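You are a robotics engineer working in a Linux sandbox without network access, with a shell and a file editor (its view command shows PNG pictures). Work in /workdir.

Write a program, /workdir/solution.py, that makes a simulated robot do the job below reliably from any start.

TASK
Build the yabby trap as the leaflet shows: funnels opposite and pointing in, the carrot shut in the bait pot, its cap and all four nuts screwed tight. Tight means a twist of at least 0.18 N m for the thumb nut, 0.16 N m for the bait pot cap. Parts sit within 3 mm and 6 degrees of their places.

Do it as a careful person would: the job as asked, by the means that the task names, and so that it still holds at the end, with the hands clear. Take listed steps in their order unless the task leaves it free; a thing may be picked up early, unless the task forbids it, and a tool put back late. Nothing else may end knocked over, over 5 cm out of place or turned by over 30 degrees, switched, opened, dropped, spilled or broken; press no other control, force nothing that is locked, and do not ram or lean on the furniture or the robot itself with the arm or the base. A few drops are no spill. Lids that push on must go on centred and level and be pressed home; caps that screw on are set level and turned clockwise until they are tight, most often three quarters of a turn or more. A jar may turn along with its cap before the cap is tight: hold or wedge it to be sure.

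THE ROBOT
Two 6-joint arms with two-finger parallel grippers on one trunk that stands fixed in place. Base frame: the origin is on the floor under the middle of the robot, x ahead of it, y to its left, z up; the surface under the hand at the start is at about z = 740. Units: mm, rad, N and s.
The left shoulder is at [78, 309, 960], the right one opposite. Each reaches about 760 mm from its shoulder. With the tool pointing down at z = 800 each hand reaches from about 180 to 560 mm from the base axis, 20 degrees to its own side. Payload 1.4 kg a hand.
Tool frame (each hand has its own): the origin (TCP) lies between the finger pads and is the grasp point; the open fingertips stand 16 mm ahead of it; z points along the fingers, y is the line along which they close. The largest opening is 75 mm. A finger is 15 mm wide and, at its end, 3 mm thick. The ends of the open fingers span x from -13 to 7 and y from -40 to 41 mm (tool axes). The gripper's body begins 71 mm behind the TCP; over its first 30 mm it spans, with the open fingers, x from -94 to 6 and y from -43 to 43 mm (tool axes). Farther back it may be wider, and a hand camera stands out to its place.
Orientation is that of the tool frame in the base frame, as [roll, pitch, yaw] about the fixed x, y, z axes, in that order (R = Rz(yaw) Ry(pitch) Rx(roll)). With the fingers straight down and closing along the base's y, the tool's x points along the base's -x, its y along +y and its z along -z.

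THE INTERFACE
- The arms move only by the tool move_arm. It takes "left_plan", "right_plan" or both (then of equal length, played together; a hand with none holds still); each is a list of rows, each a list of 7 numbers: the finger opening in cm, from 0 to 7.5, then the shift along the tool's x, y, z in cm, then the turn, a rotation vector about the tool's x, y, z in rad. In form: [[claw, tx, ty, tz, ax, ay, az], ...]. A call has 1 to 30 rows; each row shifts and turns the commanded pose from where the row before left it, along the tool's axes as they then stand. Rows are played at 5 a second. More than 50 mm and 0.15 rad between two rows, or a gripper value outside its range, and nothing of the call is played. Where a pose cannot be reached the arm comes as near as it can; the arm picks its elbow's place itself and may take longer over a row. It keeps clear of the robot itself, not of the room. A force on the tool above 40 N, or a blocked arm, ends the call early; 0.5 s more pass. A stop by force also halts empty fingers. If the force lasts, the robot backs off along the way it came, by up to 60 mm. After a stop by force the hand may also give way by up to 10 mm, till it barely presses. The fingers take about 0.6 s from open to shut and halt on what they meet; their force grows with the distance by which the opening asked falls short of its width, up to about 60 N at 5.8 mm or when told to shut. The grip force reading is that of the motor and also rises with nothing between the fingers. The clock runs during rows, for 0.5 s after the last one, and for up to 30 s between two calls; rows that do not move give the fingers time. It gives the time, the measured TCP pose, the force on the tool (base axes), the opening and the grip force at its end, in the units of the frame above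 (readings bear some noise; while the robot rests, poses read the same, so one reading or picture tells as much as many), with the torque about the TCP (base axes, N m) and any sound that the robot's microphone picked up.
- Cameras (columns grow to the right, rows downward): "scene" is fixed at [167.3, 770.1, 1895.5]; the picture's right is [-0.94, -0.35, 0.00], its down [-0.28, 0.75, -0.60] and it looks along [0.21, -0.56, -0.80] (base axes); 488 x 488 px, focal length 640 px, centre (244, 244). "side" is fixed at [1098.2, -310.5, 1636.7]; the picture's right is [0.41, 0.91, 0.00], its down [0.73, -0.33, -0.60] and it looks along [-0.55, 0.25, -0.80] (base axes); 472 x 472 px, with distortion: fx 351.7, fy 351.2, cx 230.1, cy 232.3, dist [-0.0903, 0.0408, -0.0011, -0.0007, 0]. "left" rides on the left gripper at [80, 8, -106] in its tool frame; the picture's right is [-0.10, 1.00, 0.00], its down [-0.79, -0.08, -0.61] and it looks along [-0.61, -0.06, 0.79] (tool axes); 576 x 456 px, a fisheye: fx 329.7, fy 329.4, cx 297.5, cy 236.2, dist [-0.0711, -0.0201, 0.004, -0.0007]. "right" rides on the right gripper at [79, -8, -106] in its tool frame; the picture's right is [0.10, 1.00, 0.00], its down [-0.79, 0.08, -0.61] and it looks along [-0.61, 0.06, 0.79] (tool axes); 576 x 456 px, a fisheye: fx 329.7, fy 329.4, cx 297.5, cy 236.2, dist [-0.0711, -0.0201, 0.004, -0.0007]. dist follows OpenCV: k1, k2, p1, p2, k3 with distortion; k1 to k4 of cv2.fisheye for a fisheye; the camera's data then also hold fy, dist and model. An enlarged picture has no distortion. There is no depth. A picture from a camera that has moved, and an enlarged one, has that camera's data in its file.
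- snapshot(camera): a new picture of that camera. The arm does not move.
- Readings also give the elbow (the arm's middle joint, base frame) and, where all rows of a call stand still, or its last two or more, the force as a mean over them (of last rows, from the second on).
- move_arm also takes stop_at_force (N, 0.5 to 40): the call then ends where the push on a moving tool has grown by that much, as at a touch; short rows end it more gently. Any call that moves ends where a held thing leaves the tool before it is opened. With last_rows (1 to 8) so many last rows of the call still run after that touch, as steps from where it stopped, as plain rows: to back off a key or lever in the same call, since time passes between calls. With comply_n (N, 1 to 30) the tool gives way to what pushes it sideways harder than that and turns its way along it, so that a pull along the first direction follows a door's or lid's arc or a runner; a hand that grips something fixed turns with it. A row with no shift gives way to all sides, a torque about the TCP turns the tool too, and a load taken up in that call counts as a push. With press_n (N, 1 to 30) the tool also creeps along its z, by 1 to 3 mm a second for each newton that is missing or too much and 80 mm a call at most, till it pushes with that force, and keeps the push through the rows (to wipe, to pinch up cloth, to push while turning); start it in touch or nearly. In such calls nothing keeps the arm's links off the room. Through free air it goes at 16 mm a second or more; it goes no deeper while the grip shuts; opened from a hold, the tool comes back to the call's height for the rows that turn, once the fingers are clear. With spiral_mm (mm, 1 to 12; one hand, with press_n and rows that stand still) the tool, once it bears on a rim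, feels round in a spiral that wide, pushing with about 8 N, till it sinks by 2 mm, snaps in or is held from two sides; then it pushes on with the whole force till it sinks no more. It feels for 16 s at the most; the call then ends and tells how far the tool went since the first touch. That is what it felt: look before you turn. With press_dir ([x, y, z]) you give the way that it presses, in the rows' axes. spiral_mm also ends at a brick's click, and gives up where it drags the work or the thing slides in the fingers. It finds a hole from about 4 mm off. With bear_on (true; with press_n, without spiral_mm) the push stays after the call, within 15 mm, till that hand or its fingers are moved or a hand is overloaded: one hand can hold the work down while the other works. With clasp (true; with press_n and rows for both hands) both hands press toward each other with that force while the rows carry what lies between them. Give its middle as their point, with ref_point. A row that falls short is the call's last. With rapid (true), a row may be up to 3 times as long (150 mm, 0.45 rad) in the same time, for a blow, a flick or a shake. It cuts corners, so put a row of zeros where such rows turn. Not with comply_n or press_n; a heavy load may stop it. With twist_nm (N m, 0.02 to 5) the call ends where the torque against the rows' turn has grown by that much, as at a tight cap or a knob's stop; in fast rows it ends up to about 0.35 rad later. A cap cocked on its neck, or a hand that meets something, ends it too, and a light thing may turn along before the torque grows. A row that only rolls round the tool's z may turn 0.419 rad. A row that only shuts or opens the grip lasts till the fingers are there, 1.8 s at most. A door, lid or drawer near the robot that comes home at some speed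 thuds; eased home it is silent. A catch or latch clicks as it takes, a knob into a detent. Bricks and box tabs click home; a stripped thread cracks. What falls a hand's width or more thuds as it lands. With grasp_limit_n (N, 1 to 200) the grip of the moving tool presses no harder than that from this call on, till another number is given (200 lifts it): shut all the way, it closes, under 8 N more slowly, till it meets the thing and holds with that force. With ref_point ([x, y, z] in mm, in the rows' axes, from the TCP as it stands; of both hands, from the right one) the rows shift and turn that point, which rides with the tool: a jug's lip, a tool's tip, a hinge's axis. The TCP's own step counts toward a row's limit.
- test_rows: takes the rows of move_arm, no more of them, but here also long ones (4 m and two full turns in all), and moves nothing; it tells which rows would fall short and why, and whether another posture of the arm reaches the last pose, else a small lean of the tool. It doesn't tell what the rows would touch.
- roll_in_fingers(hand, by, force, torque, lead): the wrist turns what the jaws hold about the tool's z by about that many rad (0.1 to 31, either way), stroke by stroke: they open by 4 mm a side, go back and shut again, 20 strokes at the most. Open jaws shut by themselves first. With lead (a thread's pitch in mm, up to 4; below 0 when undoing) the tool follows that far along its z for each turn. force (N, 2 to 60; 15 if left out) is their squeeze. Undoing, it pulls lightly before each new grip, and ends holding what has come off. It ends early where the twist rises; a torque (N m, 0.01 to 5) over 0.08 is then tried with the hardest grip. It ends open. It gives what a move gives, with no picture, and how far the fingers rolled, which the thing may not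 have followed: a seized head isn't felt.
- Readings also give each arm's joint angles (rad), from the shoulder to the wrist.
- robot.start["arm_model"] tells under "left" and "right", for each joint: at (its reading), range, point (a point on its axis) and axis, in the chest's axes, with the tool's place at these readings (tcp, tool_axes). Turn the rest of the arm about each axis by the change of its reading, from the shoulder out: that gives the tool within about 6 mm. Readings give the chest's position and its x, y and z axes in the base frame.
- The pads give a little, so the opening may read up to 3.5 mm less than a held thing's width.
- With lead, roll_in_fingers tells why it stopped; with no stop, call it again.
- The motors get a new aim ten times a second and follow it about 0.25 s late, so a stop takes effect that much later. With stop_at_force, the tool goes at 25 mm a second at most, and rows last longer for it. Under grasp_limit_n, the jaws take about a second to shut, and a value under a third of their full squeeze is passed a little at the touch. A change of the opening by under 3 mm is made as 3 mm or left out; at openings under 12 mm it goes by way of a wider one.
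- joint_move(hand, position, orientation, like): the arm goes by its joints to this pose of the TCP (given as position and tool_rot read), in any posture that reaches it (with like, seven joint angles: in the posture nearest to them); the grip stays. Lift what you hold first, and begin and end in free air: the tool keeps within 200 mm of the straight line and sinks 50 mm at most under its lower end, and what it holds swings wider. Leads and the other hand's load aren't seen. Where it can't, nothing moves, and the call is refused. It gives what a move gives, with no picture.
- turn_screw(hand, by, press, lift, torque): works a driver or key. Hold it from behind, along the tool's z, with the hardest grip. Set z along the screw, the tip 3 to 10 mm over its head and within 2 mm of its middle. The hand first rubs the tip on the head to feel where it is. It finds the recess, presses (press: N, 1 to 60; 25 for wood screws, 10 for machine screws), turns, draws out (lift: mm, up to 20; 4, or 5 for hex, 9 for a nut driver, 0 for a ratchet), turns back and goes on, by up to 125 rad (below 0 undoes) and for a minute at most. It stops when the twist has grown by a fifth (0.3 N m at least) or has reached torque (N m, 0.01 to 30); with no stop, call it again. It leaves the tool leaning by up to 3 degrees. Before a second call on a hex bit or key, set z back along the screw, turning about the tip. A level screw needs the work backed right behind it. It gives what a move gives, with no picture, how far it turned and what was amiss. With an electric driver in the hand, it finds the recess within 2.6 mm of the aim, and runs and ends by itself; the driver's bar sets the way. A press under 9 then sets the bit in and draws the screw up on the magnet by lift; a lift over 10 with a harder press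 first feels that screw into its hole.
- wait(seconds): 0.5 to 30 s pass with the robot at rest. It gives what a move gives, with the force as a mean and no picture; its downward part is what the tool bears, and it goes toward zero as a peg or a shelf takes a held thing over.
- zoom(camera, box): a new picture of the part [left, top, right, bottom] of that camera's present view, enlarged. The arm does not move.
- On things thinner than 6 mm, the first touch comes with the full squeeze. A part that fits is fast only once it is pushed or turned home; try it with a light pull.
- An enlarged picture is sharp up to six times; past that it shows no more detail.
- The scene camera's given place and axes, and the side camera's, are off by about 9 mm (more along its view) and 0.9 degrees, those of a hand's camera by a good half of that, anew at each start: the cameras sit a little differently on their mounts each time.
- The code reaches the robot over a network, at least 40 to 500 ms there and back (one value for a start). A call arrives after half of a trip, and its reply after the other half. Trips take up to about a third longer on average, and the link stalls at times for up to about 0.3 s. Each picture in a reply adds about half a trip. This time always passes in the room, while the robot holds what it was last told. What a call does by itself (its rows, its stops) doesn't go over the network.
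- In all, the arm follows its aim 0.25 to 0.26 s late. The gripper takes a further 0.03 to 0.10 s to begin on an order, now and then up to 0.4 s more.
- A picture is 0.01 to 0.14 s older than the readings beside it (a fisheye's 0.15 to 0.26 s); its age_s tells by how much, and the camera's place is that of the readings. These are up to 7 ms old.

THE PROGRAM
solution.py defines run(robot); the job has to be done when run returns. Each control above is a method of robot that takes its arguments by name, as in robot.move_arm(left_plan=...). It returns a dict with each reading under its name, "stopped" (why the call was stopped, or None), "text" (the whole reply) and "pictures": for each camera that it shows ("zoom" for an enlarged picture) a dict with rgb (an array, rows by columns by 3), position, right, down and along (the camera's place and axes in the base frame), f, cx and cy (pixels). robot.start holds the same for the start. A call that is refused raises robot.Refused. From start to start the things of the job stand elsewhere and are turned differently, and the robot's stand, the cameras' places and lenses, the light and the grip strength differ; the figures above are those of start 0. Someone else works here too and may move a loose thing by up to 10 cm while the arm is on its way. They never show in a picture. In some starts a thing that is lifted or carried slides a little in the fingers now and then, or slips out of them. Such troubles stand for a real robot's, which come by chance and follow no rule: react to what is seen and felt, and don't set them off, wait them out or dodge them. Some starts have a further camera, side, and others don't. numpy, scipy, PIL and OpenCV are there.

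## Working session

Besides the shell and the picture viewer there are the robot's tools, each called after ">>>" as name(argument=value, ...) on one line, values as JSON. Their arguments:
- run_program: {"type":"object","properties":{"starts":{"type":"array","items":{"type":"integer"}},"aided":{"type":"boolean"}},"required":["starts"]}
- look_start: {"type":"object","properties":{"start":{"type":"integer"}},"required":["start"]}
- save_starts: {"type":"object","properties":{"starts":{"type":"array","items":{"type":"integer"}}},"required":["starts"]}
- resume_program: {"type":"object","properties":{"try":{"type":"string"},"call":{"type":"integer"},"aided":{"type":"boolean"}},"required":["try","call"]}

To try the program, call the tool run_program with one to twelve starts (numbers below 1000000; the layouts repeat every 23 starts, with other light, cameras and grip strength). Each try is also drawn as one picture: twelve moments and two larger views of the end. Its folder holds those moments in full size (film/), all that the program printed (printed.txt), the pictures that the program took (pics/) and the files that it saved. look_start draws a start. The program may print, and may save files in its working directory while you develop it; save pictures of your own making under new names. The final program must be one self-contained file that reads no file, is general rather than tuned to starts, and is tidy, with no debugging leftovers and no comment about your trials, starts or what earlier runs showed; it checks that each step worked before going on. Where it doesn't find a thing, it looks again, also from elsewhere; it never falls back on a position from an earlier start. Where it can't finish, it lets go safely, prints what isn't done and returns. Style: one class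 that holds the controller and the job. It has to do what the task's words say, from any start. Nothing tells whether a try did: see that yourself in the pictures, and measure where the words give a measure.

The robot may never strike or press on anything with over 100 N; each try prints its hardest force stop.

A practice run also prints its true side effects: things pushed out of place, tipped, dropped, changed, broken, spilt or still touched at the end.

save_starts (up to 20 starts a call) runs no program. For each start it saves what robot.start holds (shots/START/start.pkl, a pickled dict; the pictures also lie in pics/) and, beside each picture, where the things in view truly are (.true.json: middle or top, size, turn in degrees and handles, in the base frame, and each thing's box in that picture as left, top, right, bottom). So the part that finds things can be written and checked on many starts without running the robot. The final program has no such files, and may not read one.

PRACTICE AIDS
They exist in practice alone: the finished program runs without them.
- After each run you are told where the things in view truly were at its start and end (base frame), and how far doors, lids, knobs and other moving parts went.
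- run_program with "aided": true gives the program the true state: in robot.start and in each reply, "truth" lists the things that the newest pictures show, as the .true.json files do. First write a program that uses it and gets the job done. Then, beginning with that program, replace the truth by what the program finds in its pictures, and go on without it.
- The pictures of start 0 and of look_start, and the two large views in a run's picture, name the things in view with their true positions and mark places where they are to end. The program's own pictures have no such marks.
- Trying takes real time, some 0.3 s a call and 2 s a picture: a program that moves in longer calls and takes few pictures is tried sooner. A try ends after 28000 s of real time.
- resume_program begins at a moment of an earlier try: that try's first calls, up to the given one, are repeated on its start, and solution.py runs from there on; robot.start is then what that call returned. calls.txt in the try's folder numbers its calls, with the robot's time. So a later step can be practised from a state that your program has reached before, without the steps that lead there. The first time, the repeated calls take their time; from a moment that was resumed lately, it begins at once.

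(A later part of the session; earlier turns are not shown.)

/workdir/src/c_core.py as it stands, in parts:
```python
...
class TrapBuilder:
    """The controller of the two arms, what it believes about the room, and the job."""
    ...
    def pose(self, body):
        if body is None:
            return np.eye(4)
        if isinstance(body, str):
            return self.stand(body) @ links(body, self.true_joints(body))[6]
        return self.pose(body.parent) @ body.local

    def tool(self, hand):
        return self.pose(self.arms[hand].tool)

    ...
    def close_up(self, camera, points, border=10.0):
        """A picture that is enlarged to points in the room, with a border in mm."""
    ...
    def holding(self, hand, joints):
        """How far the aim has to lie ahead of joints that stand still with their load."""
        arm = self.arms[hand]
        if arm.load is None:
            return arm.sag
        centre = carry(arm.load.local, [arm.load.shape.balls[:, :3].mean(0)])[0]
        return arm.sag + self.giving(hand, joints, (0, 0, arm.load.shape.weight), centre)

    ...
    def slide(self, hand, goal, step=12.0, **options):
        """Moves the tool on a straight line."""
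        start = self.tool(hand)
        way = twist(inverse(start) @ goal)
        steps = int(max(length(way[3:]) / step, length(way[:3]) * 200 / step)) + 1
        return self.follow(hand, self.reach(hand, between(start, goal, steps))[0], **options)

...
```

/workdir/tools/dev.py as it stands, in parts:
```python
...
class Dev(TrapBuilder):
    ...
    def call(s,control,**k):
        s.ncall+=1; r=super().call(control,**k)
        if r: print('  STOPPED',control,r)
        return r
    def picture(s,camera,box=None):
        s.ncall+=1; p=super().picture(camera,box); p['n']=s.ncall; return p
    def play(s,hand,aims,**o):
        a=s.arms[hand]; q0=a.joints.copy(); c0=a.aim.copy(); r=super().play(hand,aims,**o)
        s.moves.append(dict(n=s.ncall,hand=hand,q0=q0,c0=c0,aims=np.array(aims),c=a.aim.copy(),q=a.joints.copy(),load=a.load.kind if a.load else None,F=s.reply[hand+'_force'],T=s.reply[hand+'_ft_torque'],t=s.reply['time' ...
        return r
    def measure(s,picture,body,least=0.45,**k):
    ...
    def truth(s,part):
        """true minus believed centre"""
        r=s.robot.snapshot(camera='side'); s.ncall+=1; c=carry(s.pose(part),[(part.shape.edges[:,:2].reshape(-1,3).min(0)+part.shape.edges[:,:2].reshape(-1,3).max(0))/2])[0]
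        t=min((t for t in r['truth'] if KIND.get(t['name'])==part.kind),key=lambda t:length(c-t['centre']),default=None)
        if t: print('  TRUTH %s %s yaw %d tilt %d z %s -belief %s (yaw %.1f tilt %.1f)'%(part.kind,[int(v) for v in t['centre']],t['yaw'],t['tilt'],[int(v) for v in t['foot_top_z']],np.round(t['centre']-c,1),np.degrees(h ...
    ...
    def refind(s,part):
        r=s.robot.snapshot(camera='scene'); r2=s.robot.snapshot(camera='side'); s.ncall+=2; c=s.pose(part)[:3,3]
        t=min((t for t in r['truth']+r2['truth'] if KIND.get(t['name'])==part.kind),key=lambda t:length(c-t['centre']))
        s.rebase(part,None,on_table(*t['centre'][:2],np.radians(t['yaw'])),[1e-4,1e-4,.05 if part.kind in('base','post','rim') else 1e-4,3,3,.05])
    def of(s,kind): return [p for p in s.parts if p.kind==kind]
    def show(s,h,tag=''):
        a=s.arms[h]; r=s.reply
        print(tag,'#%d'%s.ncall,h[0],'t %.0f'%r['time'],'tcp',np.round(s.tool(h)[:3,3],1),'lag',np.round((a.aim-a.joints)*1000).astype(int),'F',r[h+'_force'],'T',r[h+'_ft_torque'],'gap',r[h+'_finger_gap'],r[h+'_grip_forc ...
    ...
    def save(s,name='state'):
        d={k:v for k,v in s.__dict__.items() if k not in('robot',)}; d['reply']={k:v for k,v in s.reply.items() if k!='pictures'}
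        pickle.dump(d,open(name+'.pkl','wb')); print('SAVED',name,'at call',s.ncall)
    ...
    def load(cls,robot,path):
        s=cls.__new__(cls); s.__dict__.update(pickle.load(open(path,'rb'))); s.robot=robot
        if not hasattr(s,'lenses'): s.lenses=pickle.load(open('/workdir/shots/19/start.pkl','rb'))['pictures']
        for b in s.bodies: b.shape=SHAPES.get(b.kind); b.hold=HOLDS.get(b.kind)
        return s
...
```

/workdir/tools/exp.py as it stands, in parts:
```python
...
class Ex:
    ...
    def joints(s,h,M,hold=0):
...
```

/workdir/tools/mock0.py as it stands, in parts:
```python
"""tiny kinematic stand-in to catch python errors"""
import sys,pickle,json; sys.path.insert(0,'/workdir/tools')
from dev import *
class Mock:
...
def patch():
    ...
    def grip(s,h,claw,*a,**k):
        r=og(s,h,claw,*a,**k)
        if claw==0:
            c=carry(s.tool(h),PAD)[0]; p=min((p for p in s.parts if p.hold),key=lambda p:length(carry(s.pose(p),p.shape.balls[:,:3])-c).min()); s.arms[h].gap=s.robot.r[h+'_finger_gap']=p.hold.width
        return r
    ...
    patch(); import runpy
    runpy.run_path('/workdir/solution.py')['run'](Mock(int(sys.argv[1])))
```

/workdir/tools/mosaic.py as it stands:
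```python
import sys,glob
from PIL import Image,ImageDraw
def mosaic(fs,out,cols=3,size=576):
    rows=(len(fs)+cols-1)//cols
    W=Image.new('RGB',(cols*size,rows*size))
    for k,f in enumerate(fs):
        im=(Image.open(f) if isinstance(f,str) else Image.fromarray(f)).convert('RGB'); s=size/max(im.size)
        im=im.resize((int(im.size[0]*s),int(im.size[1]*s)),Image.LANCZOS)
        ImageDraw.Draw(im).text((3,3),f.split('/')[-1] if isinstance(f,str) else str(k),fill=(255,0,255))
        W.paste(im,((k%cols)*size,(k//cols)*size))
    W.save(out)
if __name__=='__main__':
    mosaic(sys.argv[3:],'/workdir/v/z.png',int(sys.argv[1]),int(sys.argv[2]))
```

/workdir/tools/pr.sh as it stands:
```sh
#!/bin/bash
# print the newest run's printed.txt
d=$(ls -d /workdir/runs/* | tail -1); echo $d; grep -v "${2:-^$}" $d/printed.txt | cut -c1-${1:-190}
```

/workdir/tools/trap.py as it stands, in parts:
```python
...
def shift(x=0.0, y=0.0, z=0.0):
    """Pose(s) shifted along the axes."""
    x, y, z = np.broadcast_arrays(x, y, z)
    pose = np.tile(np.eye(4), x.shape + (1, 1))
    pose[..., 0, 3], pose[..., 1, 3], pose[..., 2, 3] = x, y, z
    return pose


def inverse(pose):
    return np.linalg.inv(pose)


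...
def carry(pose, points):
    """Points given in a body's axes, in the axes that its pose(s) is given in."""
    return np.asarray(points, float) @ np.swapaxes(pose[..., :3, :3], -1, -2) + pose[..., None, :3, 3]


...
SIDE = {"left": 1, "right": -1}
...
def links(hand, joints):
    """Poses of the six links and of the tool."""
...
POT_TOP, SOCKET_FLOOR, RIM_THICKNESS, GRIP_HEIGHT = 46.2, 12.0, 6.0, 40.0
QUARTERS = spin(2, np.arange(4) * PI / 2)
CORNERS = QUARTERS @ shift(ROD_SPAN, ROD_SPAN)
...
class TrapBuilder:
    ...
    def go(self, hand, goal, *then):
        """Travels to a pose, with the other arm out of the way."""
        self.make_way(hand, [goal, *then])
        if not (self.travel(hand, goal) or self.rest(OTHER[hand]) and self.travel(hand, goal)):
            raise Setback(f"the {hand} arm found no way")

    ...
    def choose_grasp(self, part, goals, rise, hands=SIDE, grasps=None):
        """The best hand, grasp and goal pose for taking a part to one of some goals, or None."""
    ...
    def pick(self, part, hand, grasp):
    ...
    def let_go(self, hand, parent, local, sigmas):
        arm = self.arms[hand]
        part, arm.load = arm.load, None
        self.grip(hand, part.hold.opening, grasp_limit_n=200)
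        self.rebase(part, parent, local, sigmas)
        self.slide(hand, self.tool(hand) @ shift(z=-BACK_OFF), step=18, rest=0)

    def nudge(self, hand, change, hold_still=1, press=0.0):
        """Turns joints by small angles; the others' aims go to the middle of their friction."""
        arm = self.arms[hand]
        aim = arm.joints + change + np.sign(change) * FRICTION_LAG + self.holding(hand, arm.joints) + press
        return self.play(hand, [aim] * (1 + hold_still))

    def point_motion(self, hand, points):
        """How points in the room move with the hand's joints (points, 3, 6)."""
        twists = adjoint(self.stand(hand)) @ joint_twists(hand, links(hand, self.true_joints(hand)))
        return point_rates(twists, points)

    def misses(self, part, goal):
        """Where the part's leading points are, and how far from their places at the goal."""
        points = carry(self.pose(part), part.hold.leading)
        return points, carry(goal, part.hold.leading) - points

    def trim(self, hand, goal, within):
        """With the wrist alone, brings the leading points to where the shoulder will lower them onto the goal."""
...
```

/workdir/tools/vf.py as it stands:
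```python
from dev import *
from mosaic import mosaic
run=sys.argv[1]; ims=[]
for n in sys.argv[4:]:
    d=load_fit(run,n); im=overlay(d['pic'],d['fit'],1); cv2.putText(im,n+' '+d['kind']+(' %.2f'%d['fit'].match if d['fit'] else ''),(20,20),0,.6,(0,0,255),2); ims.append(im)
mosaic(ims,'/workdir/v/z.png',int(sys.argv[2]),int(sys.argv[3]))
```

```bash
cd /workdir; cat > solution.py <<'E'
import sys; sys.path.insert(0,'/workdir/tools')
from dev import *
def run(robot):
    s=Dev.load(robot,'/workdir/runs/011_start19/s0.pkl'); base=s.of('base')[0]
    Dev.follow=TrapBuilder.follow
    posts=sorted(s.of('post'),key=lambda p:s.pose(p)[0,3])
    corners=sorted(CORNERS,key=lambda c:(s.pose(base)@c)[1,3])
    for n,(part,corner) in enumerate(zip(posts,corners)):
        seat=corner@shift(z=SOCKET_FLOOR)
        ch=s.choose_grasp(part,s.pose(base)@seat@QUARTERS,142,hands=['left']); h=ch.hand; a=s.arms[h]
        seat=inverse(s.pose(base))@ch.goal; print('POST',n,ch.goal[:3,3],'tilt',np.degrees(np.arccos(-ch.grasp[2,2])),'at',ch.grasp[:3,3])
        try: s.pick(part,h,ch.grasp)
        except Setback as e:
            print(e); s.grip(h,48); s.slide(h,s.tool(h)@shift(z=-60)); s.refind(part); ch=s.choose_grasp(part,s.pose(base)@seat@QUARTERS,142,hands=['left']); seat=inverse(s.pose(base))@ch.goal; s.pick(part,h,ch.grasp)
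        s.show(h,'picked'); s.truth(part)
        at=lambda z:s.pose(base)@shift(z=z)@seat
        s.go(h,at(155)@inverse(part.local))
        s.slide(h,at(138)@inverse(part.local),step=5)
        p=s.picture(h); s.measure(p,base); s.measure(p,part)
        p=s.close_up(h,carry(at(130),[[x,y,z] for x in(-11,11) for y in (-11,11) for z in (-35,35)])); s.measure(p,base); s.measure(p,part)
        print('miss',s.misses(part,at(130))[1]); print('trimmed',s.trim(h,at(130),.4)); s.truth(part); s.save('hover%d'%n)
        pts,miss=s.misses(part,at(122)); rate=s.point_motion(h,pts)[0,:,1]; print('J2 rate',rate)
        s.nudge(h,np.eye(6)[1]*miss[0,2]/rate[2]); s.show(h,'dip'); print('miss',s.misses(part,at(122))[1])
        if s.misses(part,at(122))[1][0,2]<-4.5:
            print('BLOCKED'); s.truth(part)
            d=inverse(s.tool(h))[:3,:3]@[0,0,-1]
            s.call('move_arm',left_plan=[[0]*7]*5,press_n=4,spiral_mm=5,press_dir=d.tolist()); s.show(h,'spiral'); print('miss',s.misses(part,at(122))[1]); a.aim=a.joints.copy()
        s.slide(h,at(10)@inverse(part.local),step=8,free=False); s.show(h,'down'); s.truth(part)
        s.slide(h,at(-8)@inverse(part.local),step=4,free=False); s.show(h,'seat'); s.truth(part); print('miss',s.misses(part,at(0))[1])
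        s.slide(h,s.tool(h),free=False)
        s.let_go(h,base,seat,[.002,.002,.02,.3,.3,.3]); s.truth(part); s.truth(base)
    s.save('posts')
E
cd /tmp; python3 - <<'E' 2>&1 | tail -5 | cut -c1-200
import sys; sys.path.insert(0,'/workdir/tools')
import mock0,runpy
from dev import *
mock0.patch(); m=mock0.Mock(19)
s=Dev.load(m,'/workdir/runs/011_start19/s0.pkl')
for h in SIDE: m.P[h]=links(h,s.arms[h].aim)[6]
runpy.run_path('/workdir/solution.py')['run'](m)
E
```

```text
seat #119 l t 119 tcp [401.6 124.6 829.7] lag [0 0 0 0 0 0] F [-0.4, 1.0, 0.6] T [0.01, 0.05, 0.0] gap 0.0 0.1 
  TRUTH post [354, 334, 796] yaw -70 tilt 0 z [740, 852] -belief [-54.1 209.1   1.3] (yaw -87.9 tilt 0.6)
miss [[ 0.99 -2.79 13.29]]
  TRUTH post [354, 334, 796] yaw -70 tilt 0 z [740, 852] -belief [-54.5 211.8 -12. ] (yaw -88.0 tilt 0.0)
  TRUTH base [301, 7, 811] yaw -177 tilt 0 z [740, 882] -belief [0.6 0.5 0. ] (yaw -178.0 tilt 0.0)
```

>>> resume_program(try="011_start19", call=18, aided=true)

```text
start 19: the program crashed; ended at 163 s after 66 calls; force stops 0; side effects: yt base is still touched; picture: runs/016_start19/film.png
truly, at the start (base frame, mm): yabby trap base middle [301.0, 7.0, 811.0], turned -177.0 degrees; corner post middle [362.0, 451.0, 796.0], turned -102.0 degrees; mesh wall middle [556.0, 143.0, 800.0], turned 2.0 degrees; corner post middle [420.0, 386.0, 796.0], turned -99.0 degrees; mesh wall middle [554.0, 197.0, 800.0], turned 2.0 degrees; corner post middle [465.0, 511.0, 796.0], turned -89.0 degrees; funnel wall middle [551.0, 260.0, 800.0], turned 2.0 degrees; corner post middle [354.0, 334.0, 796.0], turned -70.0 degrees; funnel wall middle [550.0, 314.0, 800.0], turned 2.0 degrees; carrot chunk middle [428.0, -336.0, 764.0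], turned -105.0 degrees; top rim middle [767.0, -253.0, 764.0], turned -5.0 degrees; thumb nut middle [344.0, -422.0, 746.0], turned 110.0 degrees; thumb nut middle [302.0, -204.0, 746.0], turned 41.0 degrees; thumb nut middle [543.0, -369.0, 746.0], turned -108.0 degrees; thumb nut middle [521.0, -574.0, 746.0], turned -37.0 degrees; bait pot cap middle [497.0, -134.0, 752.0], turned -16.0 degrees
truly, at the end (base frame, mm): yabby trap base middle [312.0, 78.0, 811.0], turned -155.0 degrees; corner post middle [424.0, -106.0, 751.0], turned 164.0 degrees; mesh wall middle [556.0, 143.0, 800.0], turned 2.0 degrees; corner post middle [482.0, 376.0, 751.0], turned -99.0 degrees; mesh wall middle [554.0, 197.0, 800.0], turned 2.0 degrees; corner post middle [465.0, 511.0, 796.0], turned -89.0 degrees; funnel wall middle [551.0, 260.0, 800.0], turned 2.0 degrees; corner post middle [259.0, -71.0, 806.0], turned -64.0 degrees; funnel wall middle [550.0, 314.0, 800.0], turned 2.0 degrees; carrot chunk middle [428.0, -336.0, 764.0], turned -105.0 degrees; top rim middle [767.0, -253.0, 764.0], turned -5.0 degrees; thumb nut middle [344.0, -422.0, 746.0], turned 110.0 degrees; thumb nut middle [302.0, -204.0, 746.0], turned 41.0 degrees; thumb nut middle [543.0, -369.0, 746.0], turned -108.0 degrees; thumb nut middle [521.0, -574.0, 746.0], turned -37.0 degrees; bait pot cap middle [497.0, -134.0, 752.0], turned -16.0 degrees
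.5)
spiral #64 l t 132 tcp [ 415.2 -100.8  966.8] lag [   3  103 -177  151   28  -14] F [5.4, -2.7, 9.9] T [0.22, 0.19, -0.06] gap 21.3 53.4 the left tool went since the first touch: [-0.7, -1.6, -0.8]
miss [[-1.37 10.17 -6.52]]
down #65 l t 136 tcp [ 419.9 -114.4  836.9] lag [-18 -16 -34 125   6  32] F [-1.9, -1.3, 0.1] T [-0.16, -0.05, -0.16] gap 21.3 54.2
  TRUTH post [422, -104, 825] yaw 179 tilt 59 z [786, 864] -belief [-0.1 17.2 18.4] (yaw 179.1 tilt 5.5)
seat #67 l t 139 tcp [ 421.6 -112.8  826.5] lag [-21  -7 -33 117  14  36] F [-0.7, -3.2, 1.7] T [-0.11, -0.05, -0.12] gap 21.3 53.7
  TRUTH post [425, -101, 815] yaw 180 tilt 58 z [775, 854] -belief [ 1.3 18.7 18.8] (yaw 179.6 tilt 5.4)
miss [[-11.42  22.56  11.54]]
  TRUTH post [424, -106, 751] yaw 164 tilt 90 z [740, 762] -belief [  7.7  -5.4 -57. ] (yaw -177.9 tilt 0.0)
  TRUTH base [302, 56, 811] yaw -163 tilt 0 z [740, 882] -belief [ 1.8 48.9  0. ] (yaw -177.9 tilt 0.0)
POST 2 [184.05 114.84 752.  ] tilt 10.000000000000012 at [-0.   -0.58 89.04]
  fit 19 pic 75 left post OK match 0.75 n 200 surprise 1.0 move [ 0.13  0.02 -0.87  0.42  0.38  0.64] (0.24s)
the fingers missed the post
  fit 20 pic 84 left post REJECTED match 0.27 n 191 surprise 3.2 move [-0.01  0.26 -0.41 -0.55 -5.62  0.17] (0.25s)
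Traceback (most recent call last):
  File "solution.py", line 12, in run
    try: s.pick(part,h,ch.grasp)
         ~~~~~~^^^^^^^^^^^^^^^^^
  File "/workdir/tools/trap.py", line 1086, in pick
    raise Setback(f"the fingers missed the {part.kind}")
trap.Setback: the fingers missed the post

During handling of the above exception, another exception occurred:

Traceback (most recent call last):
  File "solution.py", line 14, in run
    print(e); s.grip(h,48); s.slide(h,s.tool(h)@shift(z=-60)); s.refind(part); ch=s.choose_grasp(part,s.pose(base)@seat@QUARTERS,142,hands=['left']); seat=inverse(s.pose(base))@ch.goal; s.pick(part,h,ch.grasp)
                                                                                                                                                                                          ~~~~~~^^^^^^^^^^^^^^^^^
  File "/workdir/tools/trap.py", line 1082, in pick
    raise Setback(f"the {part.kind} is not where it was")
trap.Setback: the post is not where it was
```

```bash
/workdir/tools/pr.sh 200
```

```text
/workdir/runs/016_start19
POST 0 [ 192.28 -109.31  752.  ] tilt 30.000000000000004 at [-0.   -3.63 88.29]
  fit 9 pic 20 left post OK match 0.67 n 234 surprise 1.4 move [ 0.2   0.26 -0.11  0.59  0.15  0.03] (0.27s)
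picked #23 l t 58 tcp [350.4 333.3 858.3] lag [  2  -7 -10  -2   2   0] F [0.4, -0.2, -2.4] T [0.02, -0.08, 0.02] gap 21.3 54.0
  TRUTH post [354, 335, 827] yaw -69 tilt 1 z [771, 883] -belief [-0.4  0.3  0. ] (yaw -69.9 tilt 0.3)
  fit 10 pic 27 left base OK match 0.82 n 180 surprise 1.6 move [ 0.    0.05  0.14 -0.79 -1.    0.82] (0.02s)
  fit 11 pic 27 left post OK match 0.80 n 135 surprise 1.5 move [-0.13 -0.65  0.28  1.16  1.22 -0.6 ] (0.19s)
  fit 12 pic 28 left base OK match 0.91 n 218 surprise 2.1 move [ 0.04  0.03  0.04 -0.31 -0.05  0.21] (0.02s)
  fit 13 pic 28 left post OK match 0.72 n 167 surprise 1.4 move [ 0.05 -0.02  0.26 -0.17 -0.09  0.01] (0.01s)
miss [[-0.38  2.65 -6.19]]
trimmed [[0.03 0.01]]
  TRUTH post [195, -110, 946] yaw -88 tilt 0 z [890, 1002] -belief [ 2.6 -0.1 -0.1] (yaw -87.7 tilt 0.4)
SAVED hover0 at call 33
J2 rate [  -5.64   71.83 -412.47]
dip #34 l t 72 tcp [ 187.7 -111.   964. ] lag [-1 11 -1  0  5 -4] F [-0.3, 1.1, 0.0] T [-0.04, 0.02, -0.01] gap 21.3 53.6
miss [[-0.21  0.06 -2.09]]
down #35 l t 76 tcp [ 189.2 -108.9  861.1] lag [ -7  20  21 -35 -36   2] F [-1.5, 1.1, 3.5] T [0.08, -0.29, 0.08] gap 21.3 54.2
  TRUTH post [195, -110, 831] yaw -89 tilt 1 z [775, 887] -belief [-0.8 -1.4  1.6] (yaw -88.6 tilt 2.4)
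seat #37 l t 78 tcp [ 188.  -109.1  838.5] lag [-16  17   9 -20 -31   6] F [-1.9, 0.8, 4.2] T [0.09, -0.34, 0.0] gap 21.3 54.2
  TRUTH post [195, -110, 808] yaw -89 tilt 1 z [752, 864] -belief [ 0.8 -1.1  1.2] (yaw -88.6 tilt 1.7)
miss [[-3.43 -0.16  1.22]]
  TRUTH post [195, -110, 806] yaw -88 tilt 0 z [750, 862] -belief [ 2.5 -1.2 -2. ] (yaw -87.9 tilt 0.0)
  TRUTH base [302, 7, 811] yaw -177 tilt 0 z [740, 882] -belief [ 1.6 -0.1  0. ] (yaw -177.9 tilt 0.0)
POST 1 [ 416.32 -100.82  752.  ] tilt 37.000000000000014 at [-0.   -4.62 87.79]
  fit 14 pic 46 left post OK match 0.61 n 241 surprise 0.9 move [ 0.07 -0.06 -0.01 -0.4   2.11 -0.06] (0.24s)
picked #50 l t 98 tcp [358.  451.9 859.2] lag [ -4  -4 -13  -2  -4  -1] F [0.1, -0.3, -2.5] T [0.04, -0.06, 0.0] gap 21.3 53.9
  TRUTH post [362, 452, 828] yaw -102 tilt 1 z [772, 885] -belief [-0.8  0.8 -0.1] (yaw -101.9 tilt 0.7)
  fit 15 pic 55 left base OK match 0.88 n 49 surprise 1.0 move [ 0.01 -0.06  0.05 -0.    0.18 -0.71] (0.01s)
  fit 16 pic 55 left post OK match 0.86 n 146 surprise 0.6 move [ 0.02  0.31  0.1  -0.32  0.45  0.37] (0.17s)
  fit 17 pic 56 left base OK match 0.86 n 115 surprise 2.8 move [-0.13  0.01 -0.01 -0.24 -0.35 -0.11] (0.02s)
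  fit 18 pic 56 left post OK match 0.78 n 174 surprise 1.2 move [ 0.04  0.    0.07 -0.16  0.01 -0.03] (0.01s)
miss [[-1.69  2.37 -9.03]]
trimmed [[-1.72  1.41]]
  TRUTH post [420, -102, 941] yaw -178 tilt 1 z [885, 998] -belief [ 2.2  0.6 -1.6] (yaw -177.8 tilt 0.7)
SAVED hover1 at call 61
J2 rate [ -47.52   55.97 -519.75]
dip #62 l t 115 tcp [417.2 -98.  969.3] lag [ -3  15  12 -17  -4  -3] F [-3.1, 3.6, 1.2] T [0.06, 0.0, -0.05] gap 21.3 54.1
miss [[-1.43  1.71 -8.57]]
BLOCKED
  TRUTH post [420, -102, 938] yaw -178 tilt 1 z [882, 994] -belief [ 2.6  0.7 -0.6] (yaw -177.7 tilt 0.5)
spiral #64 l t 132 tcp [ 415.2 -100.8  966.8] lag [   3  103 -177  151   28  -14] F [5.4, -2.7, 9.9] T [0.22, 0.19, -0.06] gap 21.3 53.4 the left tool went since the first touch: [-0.7, -1.6, -0.8]
miss [[-1.37 10.17 -6.52]]
down #65 l t 136 tcp [ 419.9 -114.4  836.9] lag [-18 -16 -34 125   6  32] F [-1.9, -1.3, 0.1] T [-0.16, -0.05, -0.16] gap 21.3 54.2
  TRUTH post [422, -104, 825] yaw 179 tilt 59 z [786, 864] -belief [-0.1 17.2 18.4] (yaw 179.1 tilt 5.5)
seat #67 l t 139 tcp [ 421.6 -112.8  826.5] lag [-21  -7 -33 117  14  36] F [-0.7, -3.2, 1.7] T [-0.11, -0.05, -0.12] gap 21.3 53.7
  TRUTH post [425, -101, 815] yaw 180 tilt 58 z [775, 854] -belief [ 1.3 18.7 18.8] (yaw 179.6 tilt 5.4)
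miss [[-11.42  22.56  11.54]]
  TRUTH post [424, -106, 751] yaw 164 tilt 90 z [740, 762] -belief [  7.7  -5.4 -57. ] (yaw -177.9 tilt 0.0)
  TRUTH base [302, 56, 811] yaw -163 tilt 0 z [740, 882] -belief [ 1.8 48.9  0. ] (yaw -177.9 tilt 0.0)
POST 2 [184.05 114.84 752.  ] tilt 10.000000000000012 at [-0.   -0.58 89.04]
  fit 19 pic 75 left post OK match 0.75 n 200 surprise 1.0 move [ 0.13  0.02 -0.87  0.42  0.38  0.64] (0.24s)
the fingers missed the post
  fit 20 pic 84 left post REJECTED match 0.27 n 191 surprise 3.2 move [-0.01  0.26 -0.41 -0.55 -5.62  0.17] (0.25s)
Traceback (most recent call last):
  File "solution.py", line 12, in run
    try: s.pick(part,h,ch.grasp)
         ~~~~~~^^^^^^^^^^^^^^^^^
  File "/workdir/tools/trap.py", line 1086, in pick
    raise Setback(f"the fingers missed the {part.kind}")
trap.Setback: the fingers missed the post
During handling of the above exception, another exception occurred:
Traceback (most recent call last):
  File "solution.py", line 14, in run
    print(e); s.grip(h,48); s.slide(h,s.tool(h)@shift(z=-60)); s.refind(part); ch=s.choose_grasp(part,s.pose(base)@seat@QUARTERS,142,hands=['left']); seat=inverse(s.pose(base))@ch.goal; s.pick(part,h,
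                                                                                                                                                                                          ~~~~~~^^^^^^^^
  File "/workdir/tools/trap.py", line 1082, in pick
    raise Setback(f"the {part.kind} is not where it was")
trap.Setback: the post is not where it was
```

```bash
cd /workdir; python3 - <<'E'
import sys; sys.path.insert(0,'/workdir/tools')
from dev import *
np.set_printoptions(precision=1)
d=pickle.load(open('runs/016_start19/hover1.pkl','rb'))
for m in d['moves']:
    if m['n'] in range(25,34) or m['n']>52:
        print(m['n'],len(m['aims']),'lag0',(m['c0']-m['q0'])*1e3,'cmd-q0',(m['c']-m['q0'])*1e3,'dq',(m['q']-m['q0'])*1e3,'lag',(m['c']-m['q'])*1e3)
print(d['arms']['left'].sag*1e3, d['arms']['left'].joints)
E
python3 tools/vf.py runs/016_start19 3 440 10 12 13 15 17 18
```

```text
25 25 lag0 [ 2.2 -7.4 -9.7 -1.8  2.1  0.2] cmd-q0 [ 1422.5   664.  -1474.4  1204.2   351.   1117.9] dq [ 1424.6   662.9 -1479.   1214.1   342.3  1123.8] lag [-2.1  1.1  4.6 -9.9  8.7 -5.9]
26 5 lag0 [-2.1  1.1  4.6 -9.9  8.7 -5.9] cmd-q0 [ -17.8  -39.8  113.8 -101.6   -6.3  -19.7] dq [-11.3 -23.2 107.3 -92.5  -1.6 -10.5] lag [ -6.5 -16.5   6.6  -9.   -4.7  -9.2]
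29 1 lag0 [ -7.6 -18.6   9.8 -11.5  -5.2 -10.5] cmd-q0 [-1.  -4.6  0.8  4.   5.6 -4.1] dq [ 2.6  0.9 -5.4 15.5 -0.3 -1.7] lag [ -3.6  -5.5   6.2 -11.5   5.9  -2.5]
30 1 lag0 [ -3.6  -5.5   6.2 -11.5   5.9  -2.5] cmd-q0 [ -1.   -4.6   0.9 -17.1  13.1  -4.2] dq [ 0.5 -0.8  1.  -6.   0.9 -0.6] lag [ -1.5  -3.8  -0.1 -11.2  12.1  -3.6]
31 1 lag0 [ -1.5  -3.8  -0.1 -11.2  12.1  -3.6] cmd-q0 [ -1.   -4.6   0.8 -12.4  13.   -4.2] dq [-0.9  0.3 -0.9  0.1 -0.1 -1.1] lag [ -0.1  -4.9   1.7 -12.5  13.1  -3.1]
32 1 lag0 [ -0.1  -4.9   1.7 -12.5  13.1  -3.1] cmd-q0 [ -1.   -4.6   0.8 -12.2   5.6  -4.2] dq [ 1.3 -0.4 -2.5  0.7  1.6  1.8] lag [ -2.3  -4.2   3.4 -12.9   4.   -6. ]
53 35 lag0 [ -3.8  -3.9 -12.9  -1.6  -3.8  -1.5] cmd-q0 [ 1352.9   736.6 -1645.7   891.3   -13.     40.9] dq [ 1351.3   734.1 -1652.    899.1   -13.8    36.7] lag [ 1.6  2.5  6.3 -7.8  0.8  4.2]
54 5 lag0 [ 1.6  2.5  6.3 -7.8  0.8  4.2] cmd-q0 [ -13.5  -54.1  149.5 -113.8  -13.5   -0.7] dq [ -5.7 -30.1 130.6 -95.8  -2.   -0.9] lag [ -7.8 -24.   19.  -18.  -11.5   0.2]
57 1 lag0 [ -7.9 -23.2  16.2 -15.2 -12.3  -0.9] cmd-q0 [-1.6 -7.9  4.9 -2.   4.4 -1.4] dq [ 0.5  1.2  6.6 -0.9  0.2 -1. ] lag [-2.1 -9.1 -1.7 -1.1  4.2 -0.4]
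58 1 lag0 [-2.1 -9.1 -1.7 -1.1  4.2 -0.4] cmd-q0 [-1.6 -7.9  5.  -5.3  5.1 -1.4] dq [ 2.7  1.1  1.4  5.5  5.3 -1.4] lag [ -4.2  -9.    3.5 -10.8  -0.3  -0. ]
59 1 lag0 [ -4.2  -9.    3.5 -10.8  -0.3  -0. ] cmd-q0 [ -1.6  -7.9   5.  -21.1 -10.6  -1.4] dq [ -1.   -0.6  -1.5 -11.9  -3.5  -0.4] lag [-0.6 -7.3  6.4 -9.1 -7.1 -1. ]
60 1 lag0 [-0.6 -7.3  6.4 -9.1 -7.1 -1. ] cmd-q0 [-1.6 -7.9  4.9  0.9 -3.4 -1.4] dq [ 0.9 -1.7  9.2 -5.4  2.5  1.4] lag [-2.5 -6.2 -4.2  6.2 -5.9 -2.8]
[-1.6 -1.4  9.1 -3.5  0.8 -1.3] [ 0.8  0.8  0.8  1.   1.1 -0.7]
```

View /workdir/v/z.png

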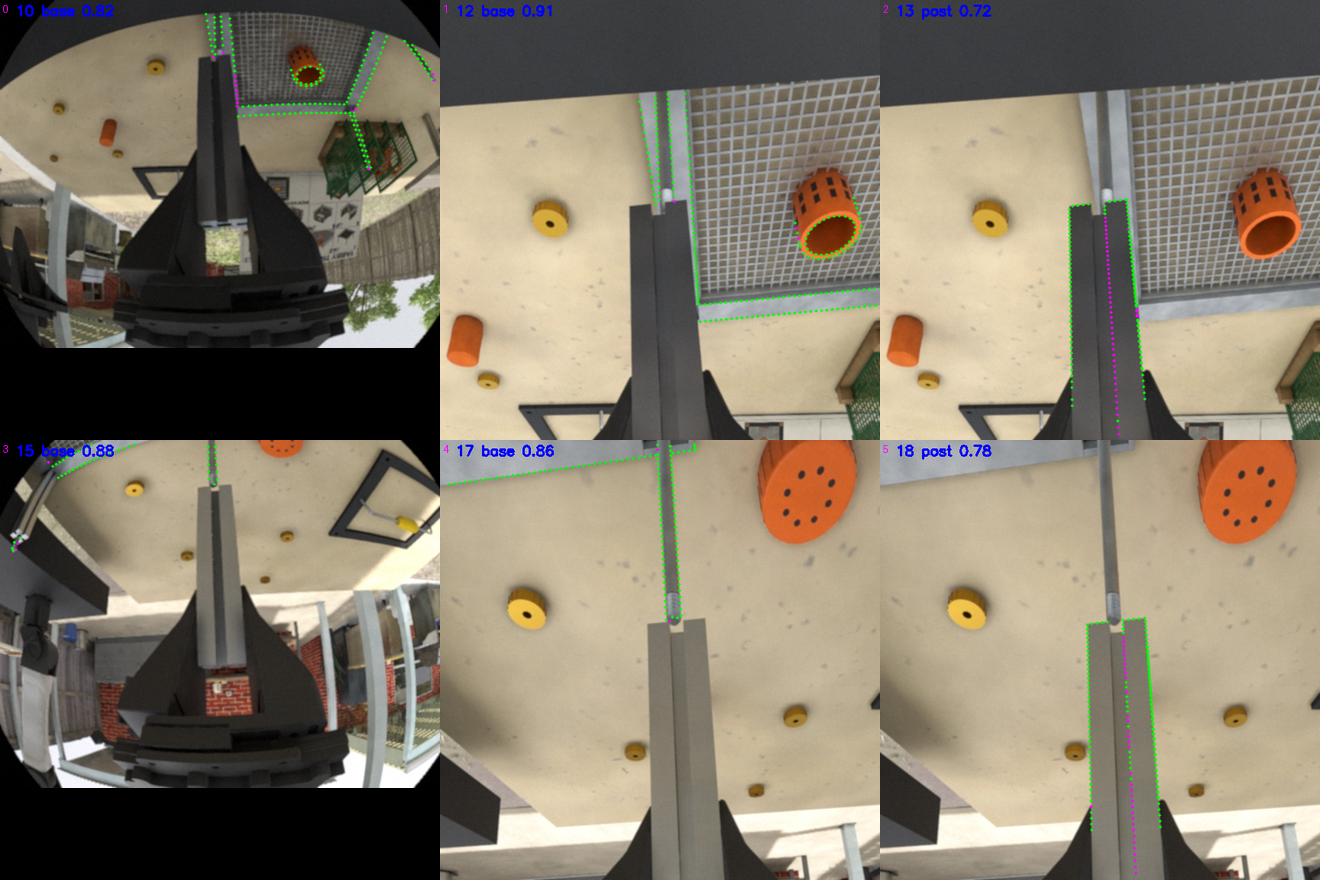

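```bash
cd /workdir; cat > solution.py <<'E'
import sys; sys.path.insert(0,'/workdir/tools')
from dev import *
def run(robot):
    np.set_printoptions(precision=1,sign=' ',floatmode='fixed')
    s=Dev.load(robot,'/workdir/runs/016_start19/hover1.pkl'); base=s.of('base')[0]; h='left'; a=s.arms[h]; s.quiet=True
    s.slide(h,shift(z=25)@s.tool(h),rest=3); q0=a.joints.copy(); c=q0+s.holding(h,q0); print('q',q0,'hold',(c-q0)*1e3,'lag',(a.aim-q0)*1e3)
    def go(aims,tag):
        s.play(h,aims); q1=a.joints.copy(); s.call('wait',seconds=0.6)
        print(tag,'aim',(a.aim-q0)*1e3,'q',(a.joints-q0)*1e3,'late',np.round((a.joints-q1)*1e3).astype(int))
    go([c]*2,'centre')
    for j in (3,4,2,1):
        top=(30,30,30,30,27,27)[j]
        for v in list(np.linspace(0,top,8)[1:])+list(np.linspace(top,-top,11)[1:])+[0]:
            go([c+np.eye(6)[j]*v/1e3]*1,'J%d'%(j+1))
    band=np.array([7,18,12,12,10,10])/1e3
    for k in range(8):
        off=s.random.normal(0,.004,6)*(k>1)
        go([c+off+band*m*(-1)**i for i,m in enumerate(np.linspace(1.7,0.5,11))]+[c+off],'ring')
E
```

```text
(no output)
```

>>> resume_program(try="016_start19", call=61)

```text
start 19: the program ran to its end; ended at 315 s after 163 calls; force stops 0; side effects: yt post0 is still touched; picture: runs/017_start19/film.png
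truly, at the start (base frame, mm): yabby trap base middle [301.0, 7.0, 811.0], turned -177.0 degrees; corner post middle [362.0, 451.0, 796.0], turned -102.0 degrees; mesh wall middle [556.0, 143.0, 800.0], turned 2.0 degrees; corner post middle [420.0, 386.0, 796.0], turned -99.0 degrees; mesh wall middle [554.0, 197.0, 800.0], turned 2.0 degrees; corner post middle [465.0, 511.0, 796.0], turned -89.0 degrees; funnel wall middle [551.0, 260.0, 800.0], turned 2.0 degrees; corner post middle [354.0, 334.0, 796.0], turned -70.0 degrees; funnel wall middle [550.0, 314.0, 800.0], turned 2.0 degrees; carrot chunk middle [428.0, -336.0, 764.0], turned -105.0 degrees; top rim middle [767.0, -253.0, 764.0], turned -5.0 degrees; thumb nut middle [344.0, -422.0, 746.0], turned 110.0 degrees; thumb nut middle [302.0, -204.0, 746.0], turned 41.0 degrees; thumb nut middle [543.0, -369.0, 746.0], turned -108.0 degrees; thumb nut middle [521.0, -574.0, 746.0], turned -37.0 degrees; bait pot cap middle [497.0, -134.0, 752.0], turned -16.0 degrees
truly, at the end (base frame, mm): yabby trap base middle [302.0, 7.0, 811.0], turned -177.0 degrees; corner post middle [423.0, -100.0, 967.0], turned -177.0 degrees; mesh wall middle [556.0, 143.0, 800.0], turned 2.0 degrees; corner post middle [420.0, 386.0, 796.0], turned -99.0 degrees; mesh wall middle [554.0, 197.0, 800.0], turned 2.0 degrees; corner post middle [465.0, 511.0, 796.0], turned -89.0 degrees; funnel wall middle [551.0, 260.0, 800.0], turned 2.0 degrees; corner post middle [195.0, -110.0, 806.0], turned -88.0 degrees; funnel wall middle [550.0, 314.0, 800.0], turned 2.0 degrees; carrot chunk middle [428.0, -336.0, 764.0], turned -105.0 degrees; top rim middle [767.0, -253.0, 764.0], turned -5.0 degrees; thumb nut middle [344.0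, -422.0, 746.0], turned 110.0 degrees; thumb nut middle [302.0, -204.0, 746.0], turned 41.0 degrees; thumb nut middle [543.0, -369.0, 746.0], turned -108.0 degrees; thumb nut middle [521.0, -574.0, 746.0], turned -37.0 degrees; bait pot cap middle [497.0, -134.0, 752.0], turned -16.0 degrees
9.9 -3.4 -1.4] q [-1.1  8.9 -2.9  1.6 -5.3  1.4] late [ 0 -1  3 -2  0  0]
J2 aim [-1.6 11.1  1.7 -9.9 -3.4 -1.4] q [-1.4 15.9 -8.9  5.6 -6.2 -0.2] late [ -1   6 -17  13  -1  -1]
J2 aim [-1.6 15.4  1.7 -9.9 -3.4 -1.4] q [-1.8 16.9 -8.9  7.7 -6.6 -0.2] late [ 0 -3  5 -4 -1  0]
J2 aim [-1.6 19.6  1.7 -9.9 -3.4 -1.4] q [-0.8 18.8 -8.0  3.9 -5.4 -0.6] late [ 0  0  1 -1  0  0]
J2 aim [-1.6 23.9  1.7 -9.9 -3.4 -1.4] q [-1.2 16.6 -2.5  0.1 -4.7  1.0] late [ 1 -2  5 -3  0  1]
J2 aim [-1.6 17.9  1.7 -9.9 -3.4 -1.4] q [-1.2 27.1 -5.3  3.4 -6.1 -1.3] late [-2  1  4  0 -2 -1]
J2 aim [-1.6 11.9  1.7 -9.9 -3.4 -1.4] q [ -1.1  27.1 -19.9  12.3  -4.4   0.3] late [ 1 -4  6 -5  2  1]
J2 aim [-1.6  5.9  1.7 -9.9 -3.4 -1.4] q [ -1.0  24.7 -14.5  10.7  -6.0  -0.1] late [ 0  1 -2  1  0  0]
J2 aim [-1.6 -0.1  1.7 -9.9 -3.4 -1.4] q [-1.6 22.3 -9.4  4.5 -5.2 -0.7] late [-1 -1  2 -2  1  0]
J2 aim [-1.6 -6.1  1.7 -9.9 -3.4 -1.4] q [ -1.2  24.0 -23.2  14.3  -4.1   0.6] late [ 0  0 -1  1  2  0]
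J2 aim [ -1.6 -12.1   1.7  -9.9  -3.4  -1.4] q [-0.7  8.6 -9.1  3.6 -5.0  0.6] late [ 0  0  1 -1  0  0]
J2 aim [ -1.6 -18.1   1.7  -9.9  -3.4  -1.4] q [ -2.3  10.9 -21.1  13.9  -5.8  -1.0] late [ 0 -1  2 -1 -1 -1]
J2 aim [ -1.6 -24.1   1.7  -9.9  -3.4  -1.4] q [ -1.3   7.5 -46.1  21.6  -5.0  -0.5] late [ 0  4 -7  5  1  0]
J2 aim [ -1.6 -30.1   1.7  -9.9  -3.4  -1.4] q [ -0.4   5.0 -42.4  21.6  -3.2   1.1] late [ 0  0  1 -1  0  0]
J2 aim [ -1.6 -36.1   1.7  -9.9  -3.4  -1.4] q [ -0.9   3.9 -44.1  23.0  -4.9  -0.2] late [ 0  0 -1  1  0  0]
J2 aim [-1.6 -6.1  1.7 -9.9 -3.4 -1.4] q [ -1.0   9.9 -44.8  28.0  -5.1  -0.8] late [ 0  5 -9  7  1 -1]
ring aim [-1.6 -6.1  1.7 -9.9 -3.4 -1.4] q [ -1.5  27.1 -83.3  50.2   1.9  -0.2] late [ 0 -4  3 -2  0  1]
ring aim [-1.6 -6.1  1.7 -9.9 -3.4 -1.4] q [ -0.2  17.2 -37.8  24.6  -1.4  -3.4] late [ 0  1 -3  2  0  0]
ring aim [ -2.6  -6.5  11.5 -11.6  -3.3   4.1] q [  0.6  24.0 -39.3  23.7   2.0   8.0] late [ 0 -1  3 -2  0  0]
ring aim [ 2.1 -8.1  8.7 -8.0  2.4  1.0] q [  4.1   4.3 -26.2  26.5   9.5   4.4] late [ 0 -1  0 -1  1  0]
ring aim [  1.6  -9.0   7.4 -12.7  -3.1   2.9] q [  0.8  11.7 -30.2  20.6  -2.2   4.5] late [ 1 -1 -1  0  0  0]
ring aim [-2.9 -5.6  1.7 -9.2 -1.0 -7.4] q [ -4.3  14.2 -16.7  13.5   1.9  -5.8] late [ 0  2 -4  3  0  0]
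ring aim [ -3.7   2.2  -6.1 -12.4  -0.2  -8.8] q [ -3.9  22.0 -27.9  15.5   6.6  -7.4] late [ 0 -4  7 -6  0  2]
ring aim [ -5.0  -9.3   8.0 -13.3  -0.8  -3.9] q [ -4.3  11.7 -24.1  16.0   5.3  -4.3] late [-1  2 -5  7 -1 -1]
```

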